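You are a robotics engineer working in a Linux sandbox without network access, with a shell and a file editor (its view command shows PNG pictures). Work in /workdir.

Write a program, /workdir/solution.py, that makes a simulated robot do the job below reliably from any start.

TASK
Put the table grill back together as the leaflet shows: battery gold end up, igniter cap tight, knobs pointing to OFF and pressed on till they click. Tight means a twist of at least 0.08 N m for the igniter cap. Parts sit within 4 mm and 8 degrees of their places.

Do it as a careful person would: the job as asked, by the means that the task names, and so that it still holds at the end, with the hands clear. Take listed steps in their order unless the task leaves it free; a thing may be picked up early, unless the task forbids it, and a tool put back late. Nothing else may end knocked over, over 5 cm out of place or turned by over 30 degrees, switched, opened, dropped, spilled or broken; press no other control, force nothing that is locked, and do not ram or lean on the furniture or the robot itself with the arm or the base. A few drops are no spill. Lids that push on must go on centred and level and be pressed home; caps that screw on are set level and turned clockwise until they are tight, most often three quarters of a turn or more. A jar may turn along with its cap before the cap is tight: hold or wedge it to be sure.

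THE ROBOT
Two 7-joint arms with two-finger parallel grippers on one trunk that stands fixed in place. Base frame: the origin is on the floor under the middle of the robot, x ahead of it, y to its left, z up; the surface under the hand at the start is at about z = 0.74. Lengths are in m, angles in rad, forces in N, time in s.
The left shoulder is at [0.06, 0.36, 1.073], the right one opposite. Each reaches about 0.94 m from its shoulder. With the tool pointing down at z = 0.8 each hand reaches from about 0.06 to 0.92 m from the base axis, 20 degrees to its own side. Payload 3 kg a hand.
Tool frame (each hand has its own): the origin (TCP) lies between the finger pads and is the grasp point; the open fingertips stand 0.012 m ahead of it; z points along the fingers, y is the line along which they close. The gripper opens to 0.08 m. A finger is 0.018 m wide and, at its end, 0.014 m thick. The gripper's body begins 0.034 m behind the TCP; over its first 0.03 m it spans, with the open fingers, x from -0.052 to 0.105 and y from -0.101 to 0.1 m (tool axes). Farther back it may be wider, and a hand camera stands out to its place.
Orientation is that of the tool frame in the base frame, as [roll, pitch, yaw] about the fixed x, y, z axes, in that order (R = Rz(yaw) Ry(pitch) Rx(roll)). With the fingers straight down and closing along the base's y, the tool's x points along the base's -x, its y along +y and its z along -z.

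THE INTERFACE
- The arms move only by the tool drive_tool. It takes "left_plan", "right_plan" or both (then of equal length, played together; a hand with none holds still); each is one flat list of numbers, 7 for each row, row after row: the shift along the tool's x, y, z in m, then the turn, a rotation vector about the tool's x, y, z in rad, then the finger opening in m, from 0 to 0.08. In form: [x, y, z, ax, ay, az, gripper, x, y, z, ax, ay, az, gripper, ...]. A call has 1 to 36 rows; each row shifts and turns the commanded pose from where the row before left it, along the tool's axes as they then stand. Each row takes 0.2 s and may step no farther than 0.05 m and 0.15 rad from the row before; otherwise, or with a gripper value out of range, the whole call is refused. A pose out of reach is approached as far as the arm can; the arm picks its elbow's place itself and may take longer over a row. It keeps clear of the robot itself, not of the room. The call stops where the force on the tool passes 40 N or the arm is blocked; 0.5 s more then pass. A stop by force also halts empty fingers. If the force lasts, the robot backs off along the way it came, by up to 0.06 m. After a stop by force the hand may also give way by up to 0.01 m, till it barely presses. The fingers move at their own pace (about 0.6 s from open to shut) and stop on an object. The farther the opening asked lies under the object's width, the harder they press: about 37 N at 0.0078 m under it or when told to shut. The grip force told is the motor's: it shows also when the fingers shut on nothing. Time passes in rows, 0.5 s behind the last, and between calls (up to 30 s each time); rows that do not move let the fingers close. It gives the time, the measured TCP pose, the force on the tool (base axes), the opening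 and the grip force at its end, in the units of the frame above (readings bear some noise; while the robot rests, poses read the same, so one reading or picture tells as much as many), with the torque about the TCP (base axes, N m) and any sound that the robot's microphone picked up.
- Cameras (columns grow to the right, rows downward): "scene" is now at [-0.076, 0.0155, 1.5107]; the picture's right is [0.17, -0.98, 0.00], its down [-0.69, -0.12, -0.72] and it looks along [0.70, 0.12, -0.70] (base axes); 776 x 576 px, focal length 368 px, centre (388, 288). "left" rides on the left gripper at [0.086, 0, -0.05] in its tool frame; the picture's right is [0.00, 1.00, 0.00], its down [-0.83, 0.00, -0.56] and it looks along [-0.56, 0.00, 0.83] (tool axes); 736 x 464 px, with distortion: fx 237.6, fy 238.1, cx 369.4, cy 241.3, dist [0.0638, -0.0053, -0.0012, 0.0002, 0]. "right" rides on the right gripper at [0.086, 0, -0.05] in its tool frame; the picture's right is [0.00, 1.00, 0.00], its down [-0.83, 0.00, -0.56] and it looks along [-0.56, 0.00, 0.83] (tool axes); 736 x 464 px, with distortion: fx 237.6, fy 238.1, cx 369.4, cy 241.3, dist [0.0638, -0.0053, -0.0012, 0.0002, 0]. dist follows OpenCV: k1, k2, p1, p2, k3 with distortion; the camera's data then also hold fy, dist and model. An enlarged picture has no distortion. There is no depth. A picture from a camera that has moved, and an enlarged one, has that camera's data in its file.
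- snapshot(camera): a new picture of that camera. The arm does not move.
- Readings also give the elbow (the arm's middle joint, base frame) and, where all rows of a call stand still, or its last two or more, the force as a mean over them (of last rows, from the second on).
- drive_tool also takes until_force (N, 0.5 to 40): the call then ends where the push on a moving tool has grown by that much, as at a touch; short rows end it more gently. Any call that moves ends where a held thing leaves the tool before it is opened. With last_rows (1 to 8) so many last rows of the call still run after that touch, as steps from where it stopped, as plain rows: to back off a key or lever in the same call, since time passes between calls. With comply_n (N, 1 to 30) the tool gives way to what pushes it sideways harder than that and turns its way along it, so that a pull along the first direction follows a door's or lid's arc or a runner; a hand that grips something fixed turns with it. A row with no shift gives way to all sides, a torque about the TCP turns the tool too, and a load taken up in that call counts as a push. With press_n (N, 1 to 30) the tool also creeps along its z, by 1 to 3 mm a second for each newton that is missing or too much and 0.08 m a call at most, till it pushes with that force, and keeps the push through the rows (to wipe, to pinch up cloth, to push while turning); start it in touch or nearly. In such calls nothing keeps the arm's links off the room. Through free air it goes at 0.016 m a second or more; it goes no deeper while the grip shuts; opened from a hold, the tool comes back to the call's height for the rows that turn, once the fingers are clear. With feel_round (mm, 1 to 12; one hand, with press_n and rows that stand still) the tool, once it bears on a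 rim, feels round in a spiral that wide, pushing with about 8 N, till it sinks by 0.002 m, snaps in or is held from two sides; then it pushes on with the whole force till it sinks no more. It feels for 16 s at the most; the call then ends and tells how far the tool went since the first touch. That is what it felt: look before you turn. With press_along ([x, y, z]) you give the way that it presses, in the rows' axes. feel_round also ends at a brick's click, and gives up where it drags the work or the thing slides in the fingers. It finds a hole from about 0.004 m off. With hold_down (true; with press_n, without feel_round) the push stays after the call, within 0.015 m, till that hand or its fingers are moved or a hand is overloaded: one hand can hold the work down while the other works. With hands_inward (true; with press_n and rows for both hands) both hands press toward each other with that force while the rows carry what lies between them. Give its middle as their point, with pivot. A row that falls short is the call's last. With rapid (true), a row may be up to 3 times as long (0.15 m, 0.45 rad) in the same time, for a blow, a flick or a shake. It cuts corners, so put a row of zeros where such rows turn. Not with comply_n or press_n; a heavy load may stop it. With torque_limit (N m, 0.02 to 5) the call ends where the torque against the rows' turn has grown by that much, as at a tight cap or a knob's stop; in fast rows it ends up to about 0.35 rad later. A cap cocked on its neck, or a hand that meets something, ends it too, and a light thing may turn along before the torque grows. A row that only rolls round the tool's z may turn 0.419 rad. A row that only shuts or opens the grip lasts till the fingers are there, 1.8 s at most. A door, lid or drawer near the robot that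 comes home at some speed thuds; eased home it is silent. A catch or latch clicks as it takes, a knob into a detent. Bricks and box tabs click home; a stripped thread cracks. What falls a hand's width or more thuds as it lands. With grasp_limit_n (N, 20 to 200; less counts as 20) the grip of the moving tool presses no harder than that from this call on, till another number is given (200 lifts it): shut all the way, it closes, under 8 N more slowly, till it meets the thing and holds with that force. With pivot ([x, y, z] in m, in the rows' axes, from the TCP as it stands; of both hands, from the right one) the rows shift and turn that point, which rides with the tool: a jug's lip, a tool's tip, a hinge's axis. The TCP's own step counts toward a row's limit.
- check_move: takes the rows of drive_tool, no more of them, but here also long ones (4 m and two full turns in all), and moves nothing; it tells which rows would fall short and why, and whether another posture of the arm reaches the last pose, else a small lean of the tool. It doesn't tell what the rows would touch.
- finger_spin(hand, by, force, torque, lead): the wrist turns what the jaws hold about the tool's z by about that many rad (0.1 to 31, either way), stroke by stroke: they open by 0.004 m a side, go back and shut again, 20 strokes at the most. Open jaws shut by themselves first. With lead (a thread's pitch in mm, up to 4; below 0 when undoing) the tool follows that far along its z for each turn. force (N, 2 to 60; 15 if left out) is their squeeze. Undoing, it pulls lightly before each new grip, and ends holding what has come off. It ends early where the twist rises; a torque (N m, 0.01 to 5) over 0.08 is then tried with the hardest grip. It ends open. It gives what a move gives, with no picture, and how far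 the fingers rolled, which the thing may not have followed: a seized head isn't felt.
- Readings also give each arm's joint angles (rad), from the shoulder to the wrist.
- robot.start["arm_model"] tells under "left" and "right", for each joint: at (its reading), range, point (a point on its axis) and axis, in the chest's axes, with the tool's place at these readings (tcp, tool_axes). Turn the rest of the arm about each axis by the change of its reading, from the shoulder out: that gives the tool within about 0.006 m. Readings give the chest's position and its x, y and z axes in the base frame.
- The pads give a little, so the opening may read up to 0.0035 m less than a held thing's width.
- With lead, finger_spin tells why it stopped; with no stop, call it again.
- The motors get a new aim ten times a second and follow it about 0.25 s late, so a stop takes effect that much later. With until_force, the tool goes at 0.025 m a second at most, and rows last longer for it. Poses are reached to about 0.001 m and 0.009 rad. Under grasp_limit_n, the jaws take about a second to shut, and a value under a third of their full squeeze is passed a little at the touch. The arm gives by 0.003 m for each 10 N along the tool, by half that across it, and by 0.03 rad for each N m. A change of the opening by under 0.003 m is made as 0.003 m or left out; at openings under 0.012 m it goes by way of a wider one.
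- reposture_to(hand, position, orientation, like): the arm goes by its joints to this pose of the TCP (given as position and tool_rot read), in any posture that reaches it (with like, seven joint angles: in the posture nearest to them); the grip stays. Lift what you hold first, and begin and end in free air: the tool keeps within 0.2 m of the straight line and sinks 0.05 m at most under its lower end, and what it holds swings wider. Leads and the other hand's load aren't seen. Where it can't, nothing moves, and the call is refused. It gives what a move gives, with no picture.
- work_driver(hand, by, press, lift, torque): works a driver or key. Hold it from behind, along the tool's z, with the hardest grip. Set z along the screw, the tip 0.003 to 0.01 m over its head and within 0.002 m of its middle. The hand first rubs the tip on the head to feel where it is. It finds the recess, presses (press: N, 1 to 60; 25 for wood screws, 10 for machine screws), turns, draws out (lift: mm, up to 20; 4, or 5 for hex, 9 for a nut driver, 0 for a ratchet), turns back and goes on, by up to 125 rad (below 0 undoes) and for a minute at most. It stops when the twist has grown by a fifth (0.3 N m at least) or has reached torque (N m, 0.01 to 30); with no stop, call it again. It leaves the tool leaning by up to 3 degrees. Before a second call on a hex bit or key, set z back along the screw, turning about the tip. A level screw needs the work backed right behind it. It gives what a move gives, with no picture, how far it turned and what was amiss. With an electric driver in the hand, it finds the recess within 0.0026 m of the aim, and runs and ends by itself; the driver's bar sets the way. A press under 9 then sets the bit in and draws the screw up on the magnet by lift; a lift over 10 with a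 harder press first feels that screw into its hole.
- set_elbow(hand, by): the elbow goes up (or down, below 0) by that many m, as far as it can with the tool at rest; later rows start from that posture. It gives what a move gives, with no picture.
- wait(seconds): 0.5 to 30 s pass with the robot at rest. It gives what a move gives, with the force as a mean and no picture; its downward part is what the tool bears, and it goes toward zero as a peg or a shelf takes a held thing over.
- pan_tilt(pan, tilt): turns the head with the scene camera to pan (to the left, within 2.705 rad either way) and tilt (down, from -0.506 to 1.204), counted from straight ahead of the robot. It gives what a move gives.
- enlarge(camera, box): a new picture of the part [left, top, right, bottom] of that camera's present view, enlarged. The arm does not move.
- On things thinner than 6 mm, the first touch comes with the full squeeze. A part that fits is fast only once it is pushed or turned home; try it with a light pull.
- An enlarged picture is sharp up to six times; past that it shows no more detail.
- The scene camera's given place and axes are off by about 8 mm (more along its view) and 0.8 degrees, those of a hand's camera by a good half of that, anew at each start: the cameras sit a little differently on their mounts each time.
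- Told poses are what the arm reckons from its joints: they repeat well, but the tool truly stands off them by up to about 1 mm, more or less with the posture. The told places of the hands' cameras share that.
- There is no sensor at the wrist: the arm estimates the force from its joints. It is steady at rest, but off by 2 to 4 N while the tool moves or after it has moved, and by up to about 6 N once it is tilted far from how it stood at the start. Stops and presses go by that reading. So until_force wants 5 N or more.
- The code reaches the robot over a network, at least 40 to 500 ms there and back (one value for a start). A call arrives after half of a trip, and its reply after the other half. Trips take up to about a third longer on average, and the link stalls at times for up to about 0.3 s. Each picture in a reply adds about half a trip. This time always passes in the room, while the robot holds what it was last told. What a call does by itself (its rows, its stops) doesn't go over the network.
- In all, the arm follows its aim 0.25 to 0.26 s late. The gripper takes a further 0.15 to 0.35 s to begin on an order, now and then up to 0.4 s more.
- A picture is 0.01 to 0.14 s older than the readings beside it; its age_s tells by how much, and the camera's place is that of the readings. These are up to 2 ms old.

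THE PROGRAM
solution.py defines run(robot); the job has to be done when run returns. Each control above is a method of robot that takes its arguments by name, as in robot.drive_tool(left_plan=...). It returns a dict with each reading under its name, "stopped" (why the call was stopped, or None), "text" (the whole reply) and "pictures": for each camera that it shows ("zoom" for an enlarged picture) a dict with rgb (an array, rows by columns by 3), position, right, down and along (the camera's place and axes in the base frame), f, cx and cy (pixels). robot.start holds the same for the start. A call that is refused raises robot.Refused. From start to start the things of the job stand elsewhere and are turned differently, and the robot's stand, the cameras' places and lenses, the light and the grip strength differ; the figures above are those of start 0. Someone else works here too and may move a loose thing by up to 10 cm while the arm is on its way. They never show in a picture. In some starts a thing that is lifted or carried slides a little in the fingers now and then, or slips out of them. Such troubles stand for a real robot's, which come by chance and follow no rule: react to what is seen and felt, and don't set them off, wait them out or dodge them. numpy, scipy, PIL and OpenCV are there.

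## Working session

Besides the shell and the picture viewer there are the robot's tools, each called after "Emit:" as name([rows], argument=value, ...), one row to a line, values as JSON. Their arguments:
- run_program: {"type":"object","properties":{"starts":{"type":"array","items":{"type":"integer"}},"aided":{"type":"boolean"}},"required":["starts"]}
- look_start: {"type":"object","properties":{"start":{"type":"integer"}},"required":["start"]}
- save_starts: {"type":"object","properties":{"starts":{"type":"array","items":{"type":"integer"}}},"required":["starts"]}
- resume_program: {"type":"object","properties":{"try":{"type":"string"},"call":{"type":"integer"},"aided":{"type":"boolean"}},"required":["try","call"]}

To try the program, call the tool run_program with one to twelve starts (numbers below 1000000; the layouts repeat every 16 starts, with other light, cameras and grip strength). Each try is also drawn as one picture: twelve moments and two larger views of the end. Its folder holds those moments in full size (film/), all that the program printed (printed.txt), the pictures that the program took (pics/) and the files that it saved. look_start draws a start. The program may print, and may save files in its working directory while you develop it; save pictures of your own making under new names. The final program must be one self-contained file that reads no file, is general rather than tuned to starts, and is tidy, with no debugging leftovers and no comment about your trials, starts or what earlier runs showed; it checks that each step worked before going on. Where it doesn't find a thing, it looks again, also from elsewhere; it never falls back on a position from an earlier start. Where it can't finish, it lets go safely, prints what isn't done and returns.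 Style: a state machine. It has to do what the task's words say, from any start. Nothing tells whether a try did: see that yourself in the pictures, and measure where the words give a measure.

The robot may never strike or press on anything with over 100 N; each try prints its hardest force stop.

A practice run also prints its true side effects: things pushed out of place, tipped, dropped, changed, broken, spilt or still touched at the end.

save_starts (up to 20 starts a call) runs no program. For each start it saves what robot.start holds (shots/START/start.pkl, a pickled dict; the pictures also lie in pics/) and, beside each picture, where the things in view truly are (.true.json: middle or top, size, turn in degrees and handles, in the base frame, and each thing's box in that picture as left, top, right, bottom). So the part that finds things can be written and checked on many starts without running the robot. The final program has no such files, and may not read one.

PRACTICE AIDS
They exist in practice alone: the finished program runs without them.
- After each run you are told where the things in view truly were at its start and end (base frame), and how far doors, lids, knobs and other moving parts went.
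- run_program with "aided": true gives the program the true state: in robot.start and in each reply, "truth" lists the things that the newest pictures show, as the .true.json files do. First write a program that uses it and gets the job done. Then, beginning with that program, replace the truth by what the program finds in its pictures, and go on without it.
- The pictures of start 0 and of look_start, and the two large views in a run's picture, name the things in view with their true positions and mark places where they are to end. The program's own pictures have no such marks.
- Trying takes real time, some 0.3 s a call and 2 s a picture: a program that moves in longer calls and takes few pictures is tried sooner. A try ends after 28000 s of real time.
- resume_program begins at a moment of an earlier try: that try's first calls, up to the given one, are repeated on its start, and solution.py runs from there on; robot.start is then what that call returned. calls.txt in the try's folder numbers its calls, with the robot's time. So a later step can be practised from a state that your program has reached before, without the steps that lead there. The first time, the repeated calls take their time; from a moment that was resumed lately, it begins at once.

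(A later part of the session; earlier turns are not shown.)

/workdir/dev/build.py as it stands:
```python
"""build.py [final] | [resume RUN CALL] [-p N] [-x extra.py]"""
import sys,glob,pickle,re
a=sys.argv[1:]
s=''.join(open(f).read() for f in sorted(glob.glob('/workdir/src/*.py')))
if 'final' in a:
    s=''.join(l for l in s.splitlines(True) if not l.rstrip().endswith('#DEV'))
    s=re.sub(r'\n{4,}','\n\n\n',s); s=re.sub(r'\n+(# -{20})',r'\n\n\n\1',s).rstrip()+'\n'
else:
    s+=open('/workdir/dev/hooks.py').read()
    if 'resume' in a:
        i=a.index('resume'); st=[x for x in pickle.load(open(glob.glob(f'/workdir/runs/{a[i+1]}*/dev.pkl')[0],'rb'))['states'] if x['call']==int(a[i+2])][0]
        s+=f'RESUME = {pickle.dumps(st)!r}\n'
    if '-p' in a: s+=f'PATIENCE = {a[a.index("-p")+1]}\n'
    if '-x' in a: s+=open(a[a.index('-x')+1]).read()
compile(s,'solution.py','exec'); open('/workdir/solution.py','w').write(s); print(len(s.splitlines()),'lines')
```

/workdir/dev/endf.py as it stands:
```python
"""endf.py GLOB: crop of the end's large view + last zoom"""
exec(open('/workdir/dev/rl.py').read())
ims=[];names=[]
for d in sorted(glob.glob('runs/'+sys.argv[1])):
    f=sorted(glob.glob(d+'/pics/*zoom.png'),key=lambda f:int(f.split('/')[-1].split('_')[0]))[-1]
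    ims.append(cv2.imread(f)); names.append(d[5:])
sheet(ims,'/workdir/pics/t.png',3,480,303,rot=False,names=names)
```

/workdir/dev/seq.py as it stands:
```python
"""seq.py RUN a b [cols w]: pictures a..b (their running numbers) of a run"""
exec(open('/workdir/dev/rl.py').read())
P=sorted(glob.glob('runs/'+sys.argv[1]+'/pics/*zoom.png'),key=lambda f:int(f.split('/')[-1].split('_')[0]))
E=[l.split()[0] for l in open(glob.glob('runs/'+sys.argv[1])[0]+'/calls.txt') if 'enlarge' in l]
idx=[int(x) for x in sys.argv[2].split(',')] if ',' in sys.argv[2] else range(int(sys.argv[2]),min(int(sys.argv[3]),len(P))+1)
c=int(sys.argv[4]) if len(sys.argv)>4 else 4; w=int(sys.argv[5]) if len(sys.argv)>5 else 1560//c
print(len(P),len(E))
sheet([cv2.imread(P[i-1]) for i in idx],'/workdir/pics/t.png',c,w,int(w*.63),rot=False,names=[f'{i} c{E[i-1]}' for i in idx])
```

View /workdir/pics/t.png

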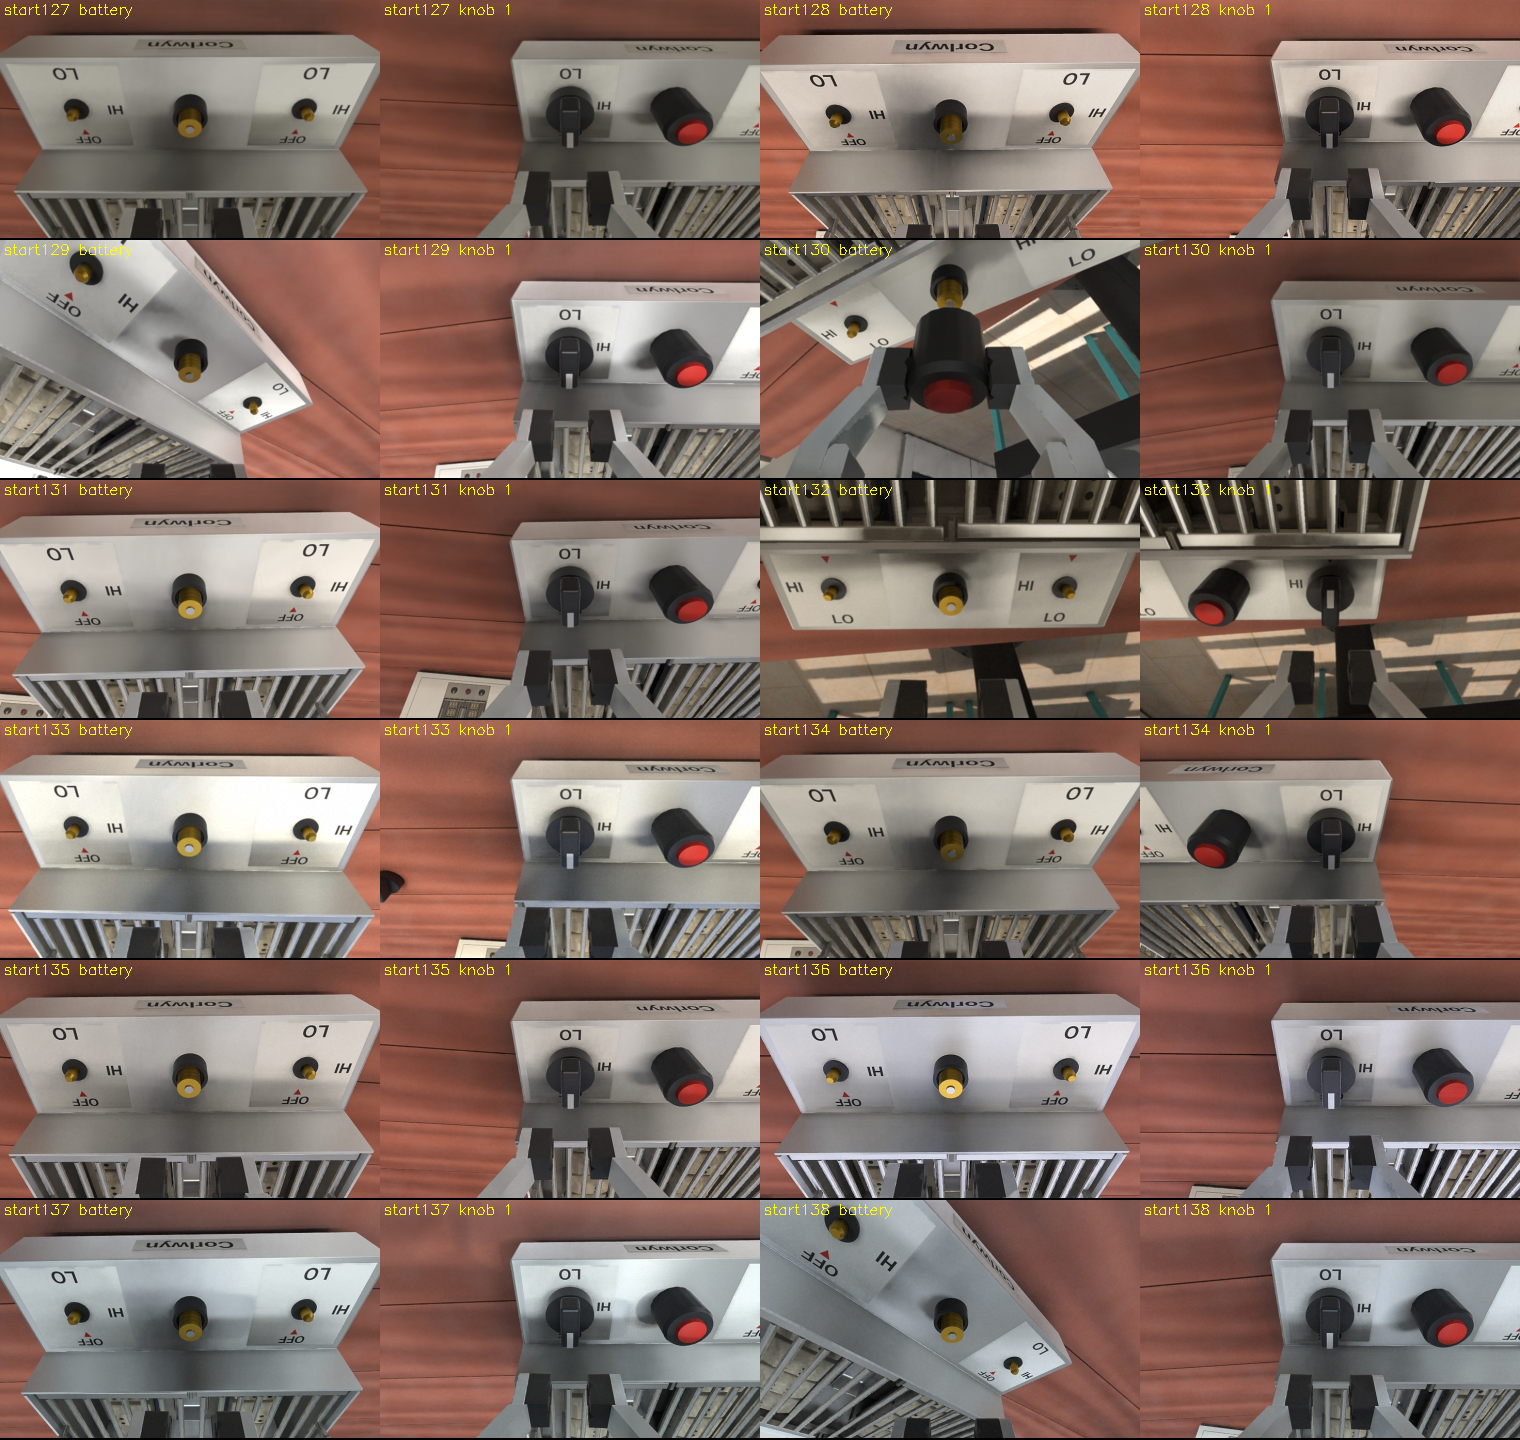

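```bash
cd /workdir; echo 'def AFTER(job): raise SystemExit("experiment")' > /tmp/x_exit.py; python3 dev/build.py resume 044_start5145 705 -x /tmp/x_exit.py; sed -n 703,708p runs/044_start5145/calls.txt; for s in 134 135 137; do ls runs/045_start$s/pics/*zoom.png | wc -l; done; python3 dev/seq.py 045_start137 108 131 6 260
```

```text
2438 lines
703 1779.5 s drive_tool
704 1780.8 s wait
705 1781.2 s enlarge
706 1788.4 s drive_tool
707 1795.5 s drive_tool
708 1796.9 s wait
125
123
121
121 121
```

View /workdir/pics/t.png

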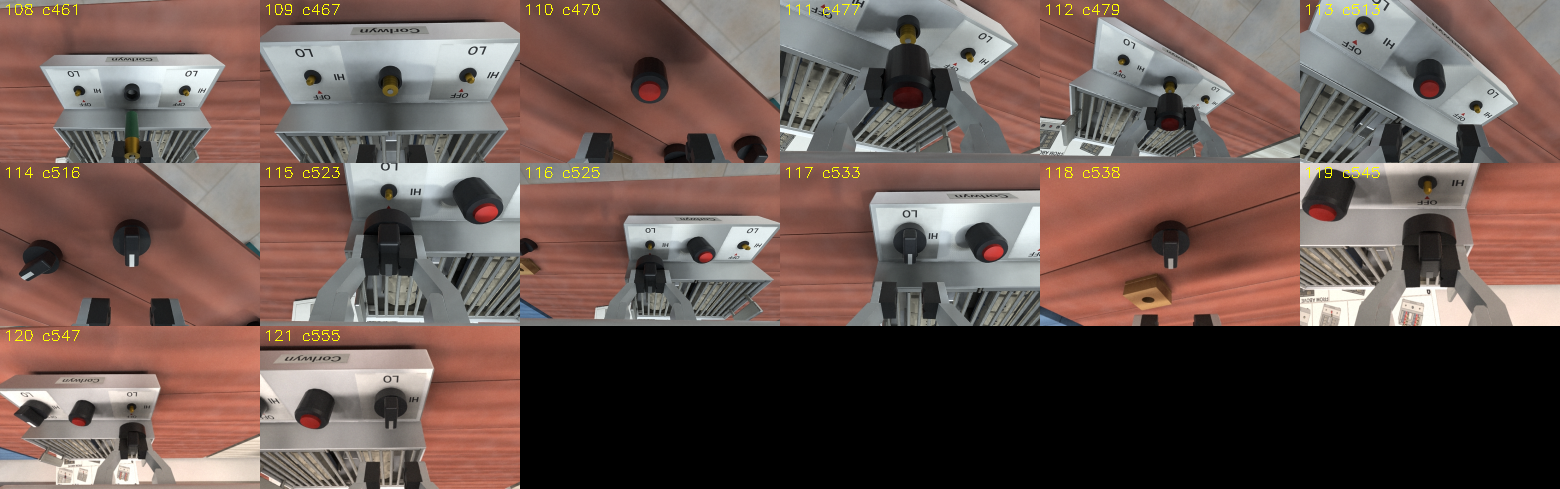

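Emit:
resume_program(try="044_start5145", call=705)

```text
start 5145: the program crashed; ended at 1845 s after 31 calls; force stops 0; side effects: none; picture: runs/046_start5145/film.png
truly, at the start (base frame, m): table grill middle [0.705, 0.201, 0.788], turned -87.0 degrees; grease cup middle [0.849, -0.147, 0.751], turned -93.0 degrees; burner tube middle [0.612, 0.508, 0.75], turned -79.0 degrees; briquette tray middle [0.794, 0.528, 0.746], turned -84.0 degrees; cooking grate middle [0.636, 0.413, 0.757], turned -83.0 degrees; ceramic briquette middle [0.622, 0.026, 0.752], turned -101.0 degrees; ceramic briquette middle [0.682, 0.011, 0.752], turned -75.0 degrees; ceramic briquette middle [0.763, 0.008, 0.752], turned -107.0 degrees; ceramic briquette middle [0.854, 0.026, 0.752], turned -111.0 degrees; burner tube middle [0.616, 0.559, 0.75], turned -85.0 degrees; briquette tray middle [0.706, 0.65, 0.746], turned -106.0 degrees; cooking grate middle [0.828, 0.42, 0.757], turned -82.0 degrees; ceramic briquette middle [0.621, -0.043, 0.752], turned -93.0 degrees; ceramic briquette middle [0.707, -0.08, 0.752], turned -79.0 degrees; ceramic briquette middle [0.763, -0.056, 0.752], turned -78.0 degrees; ceramic briquette middle [0.862, -0.053, 0.752], turned -94.0 degrees
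truly, at the end (base frame, m): table grill middle [0.705, 0.201, 0.788], turned -86.0 degrees; grease cup middle [0.744, 0.203, 0.779], turned -87.0 degrees; briquette tray middle [0.739, 0.261, 0.801], turned -86.0 degrees; cooking grate middle [0.739, 0.261, 0.845], turned 93.0 degrees; ceramic briquette middle [0.72, 0.259, 0.811], turned -86.0 degrees; ceramic briquette middle [0.765, 0.147, 0.811], turned -87.0 degrees; ceramic briquette middle [0.795, 0.264, 0.811], turned -86.0 degrees; ceramic briquette middle [0.758, 0.262, 0.811], turned -86.0 degrees; burner tube middle [0.747, 0.147, 0.781], turned -87.0 degrees; briquette tray middle [0.746, 0.147, 0.801], turned 93.0 degrees; cooking grate middle [0.747, 0.147, 0.845], turned -86.0 degrees; ceramic briquette middle [0.687, 0.144, 0.811], turned 93.0 degrees; ceramic briquette middle [0.803, 0.15, 0.811], turned -87.0 degrees; ceramic briquette middle [0.681, 0.256, 0.811], turned 94.0 degrees; ceramic briquette middle [0.726, 0.146, 0.811], turned -87.0 degrees; gas knob middle [0.624, 0.12, 0.816], turned -87.0 degrees
The grill is put together.
experiment
```

```bash
cd /workdir; cp /tmp/solution_045.py solution.py; cut -c1-130 runs/046_start5145/log.txt | grep -v "^     err"; grep -c snap runs/046_start5145/log.txt; python3 dev/endf.py '046_*'; cp pics/t.png pics/u.png; python3 dev/seq.py 045_start137 86 105 5 310
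```

```text
CHOOSE after call 705
  MOVE knob l w11 l5 r0 x0 (0.711,-0.072 h-48 c0.2)->(0.615,0.272 h-177 c0.1) up0  cpu 0
APPROACH after call 705
  c706 t1792 r 29  z=380.6 w=45.5 F [ 0.3 -0.5  1.4] e1.36 j3=-0.3  right joints allow a turn about the tool's z of: [2.967, -2.79
  c707 t1799 l 29  z=88.7 w=22.9 F [-1.3  1.1  1.5] e1.17 j3=0.4  left joints allow a turn about the tool's z of: [3.665, -2.443]
   fit0 pic1 knob s=0.90 mm [ 0.5  0.  -0.9] deg [0.  0.  0.3]
CHOOSE after call 709
  MOVE knob l w11 l10 r0 x-1 (0.711,-0.072 h-48 c0.0)->(0.614,0.272 h3 c0.1) up0  cpu 0
APPROACH after call 709
  c710 t1803 l 5  z=91.1 w=22.9 F [1.1 0.4 0.9] e1.18 j3=0.4  left joints allow a turn about the tool's z of: [3.84, -2.618]
   fit1 pic2 knob s=0.99 mm [ 0.1 -0.3 -0.5] deg [0.  0.  0.2]
GRASP after call 712
  c713 t1808 l 11 {'until_force': 8} z=45.2 w=22.9 F [-2.3  0.3  0. ] e1.15 j3=0.4  left joints allow a turn about the tool's z of
  c714 t1811 l 10 {'until_force': 8} z=25.2 w=22.9 F [-1.1  0.   1.8] e1.14 j3=0.4  left joints allow a turn about the tool's z of
  c715 t1812 l 1 {'grasp_limit_n': 200} z=25.3 w=11.2 F [-1.2  0.7  1.8] e1.14 j3=0.4  left joints allow a turn about the tool's z
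  c716 t1814 l 5  z=65.2 w=11.2 F [-1.4  0.8 -1.7] e1.16 j3=0.4  left joints allow a turn about the tool's z of: [3.84, -2.618]
CARRY after call 716
  c717 t1818 l 15  z=129.6 w=11.2 F [-1.4  2.   1. ] e1.35 j3=0.2  left joints allow a turn about the tool's z of: [4.538, -2.618]
   fit2 pic3 knob s=0.95 mm [-0.6 -0.3 -0.6] deg [ 0.   0.3 -0. ]
AIM after call 719
   fit3 pic4 grill s=0.85 mm [0.8 0.7 0.7] deg [0.  0.  0.3]
PRESS_KNOB_ON after call 721
  c722 t1825 l 6 {'until_force': 8} z=108.0 w=11.2 F [-0.8  0.5 -0.1] e1.34 j3=0.2  left joints allow a turn about the tool's z of
  c723 t1827 l 6 {'until_force': 8} z=98.5 w=11.2 F [-0.6  0.5  0.9] e1.33 j3=0.2  left joints allow a turn about the tool's z of:
  c724 t1830 l 10 {'press_n': 8} z=88.5 w=11.2 F [-1.6  1.1  6.4] e1.33 j3=0.1  left joints allow a turn about the tool's z of: [4
  c725 t1832 l 10 {'press_n': 18} z=87.4 w=11.2 F [-5.1  2.1 17.5] e1.33 j3=0.1  left joints allow a turn about the tool's z of: [
  c726 t1835 l 1  z=87.4 w=17.2 F [-2.2  0.2  1. ] e1.33 j3=0.1  left joints allow a turn about the tool's z of: [4.712, -2.618]
  c727 t1837 l 5  z=143.9 w=17.2 F [-1.1  0.8  0.1] e1.35 j3=0.2  left joints allow a turn about the tool's z of: [4.538, -2.618]
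CHECK_SEAT after call 727
   fit4 pic5 grill s=0.93 mm [ 0.   0.5 -0.3] deg [0. 0. 0.]
   fit5 pic5 knob s=0.90 mm [ 0.5 -0.2 -0.2] deg [ 0.1 -0.1 -0.2]
  HOME ['aside 0.5 proud 0.2 turned 0.3'] drift [-0.8 -1.2  1. ]
CHOOSE after call 729
FINISH after call 729
  c730 t1844 l 19  z=378.0 w=17.2 F [-0.9  0.4  0. ] e1.37 j3=-0.2  left joints allow a turn about the tool's z of: [2.793, -2.967
1
121 121
```

View /workdir/pics/u.png

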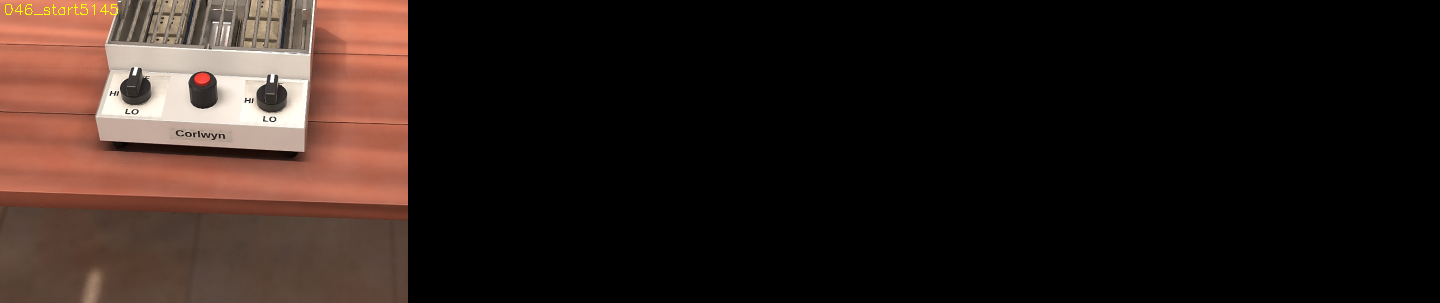

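View /workdir/pics/t.png

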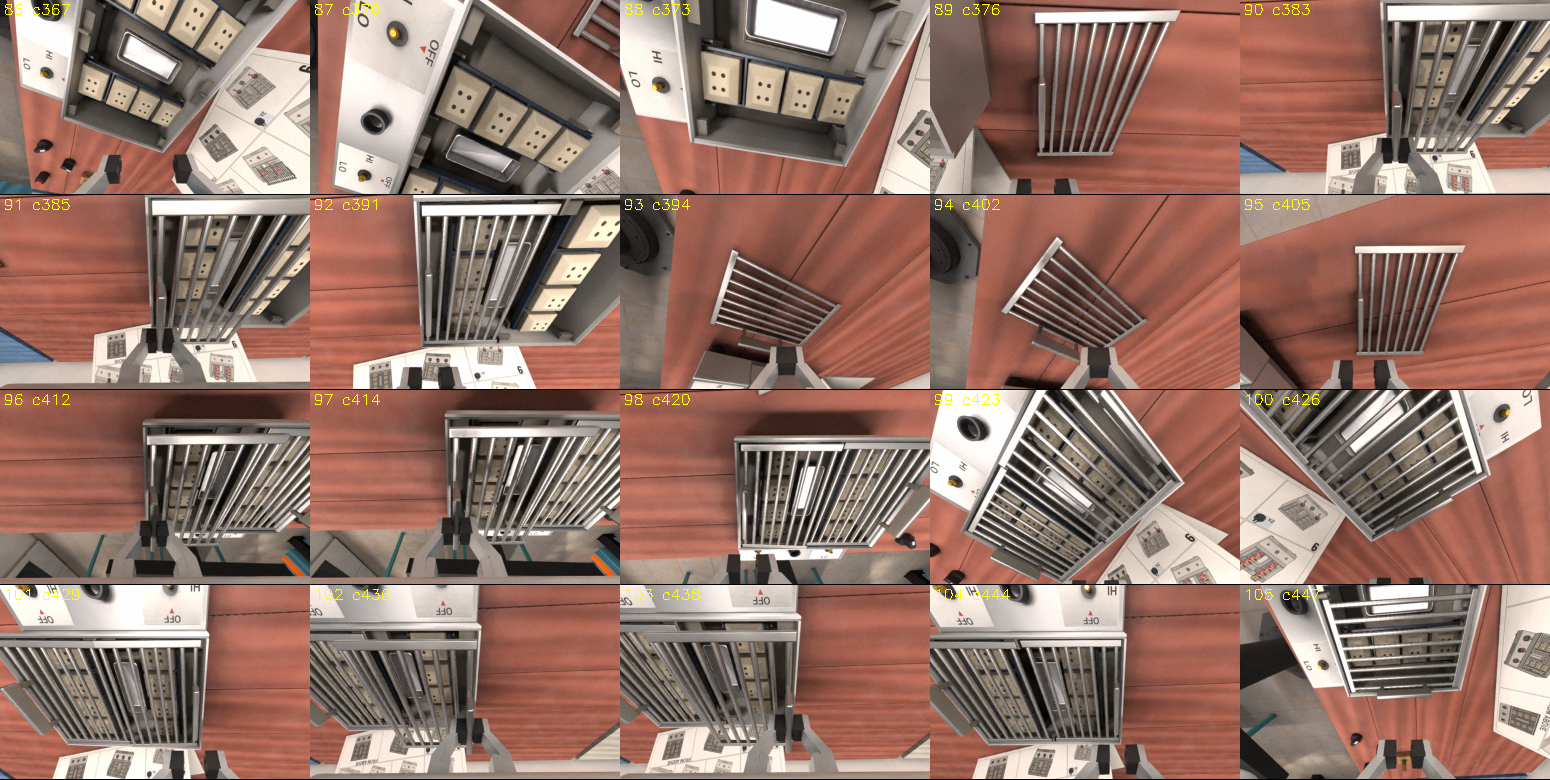

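```bash
cd /workdir; python3 dev/seq.py 045_start137 96,98,101,104 0 2 780; grep -l "grate is not in its seat" runs/03[0-4]*/printed.txt runs/041*/printed.txt | wc -l; ls -d runs/03[0-4]*/ runs/041*/ | wc -l; cat runs/03[0-4]*/printed.txt runs/041*/printed.txt runs/045*/printed.txt | sort | uniq -c | sort -rn | head -40
```

```text
121 121
3
63
     71 The grill is put together.
     26 approach: the grease cup is no longer where it was
     16 approach: the burner is no longer where it was
      9 grasp: the briquette has not come along
      7 grasp: the briquette is not between the fingers
      6 The grate is not in its seat yet.
      5 check_spot: the briquette is not where it was let go
      5 carry: the briquette has not arrived
      5 The grease cup is not in its seat yet.
      4 choose: no grate is in sight
      4 carry: the burner has not arrived
      4 approach: the briquette is no longer where it was
      4 aim: the tray cannot be put in as it is held now
      4 aim: the briquette cannot be put in as it is held now
      3 grasp: the tray is not between the fingers
      3 grasp: the tray has not come along
      3 grasp: the burner is not between the fingers
      3 carry: the grease cup has not arrived
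      3 carry: the grate has not arrived
      2 grasp: the grease cup is not between the fingers
      2 choose: no tray is in sight
      2 aim: the grease cup cannot be put in as it is held now
      1 grasp: the grease cup has not come along
      1 grasp: the grate has not come along
      1 grasp: something is in the way beside the tray
      1 choose: there is no way to move the tray
      1 carry: the tray has not arrived
      1 carry: the burner has slipped in the fingers
      1 approach: the tray is no longer where it was
      1 approach: the knob is no longer where it was
      1 aim: the grill is no longer where it was
      1 The tray is not in its seat yet.
      1 The knob is not in its seat yet.
      1 Not fitted: tray, tray, briquette, briquette, briquette, briquette, briquette, briquette, briquette, briquette, grate, grate, battery, igniter cap, knob, knob.
      1 Not fitted: grease cup, burner, burner, tray, tray, briquette, briquette, briquette, briquette, briquette, briquette, briquette, briquette, grate, grate, battery, igniter cap, knob, knob.
      1 Not fitted: grate, battery, igniter cap, knob, knob.
```

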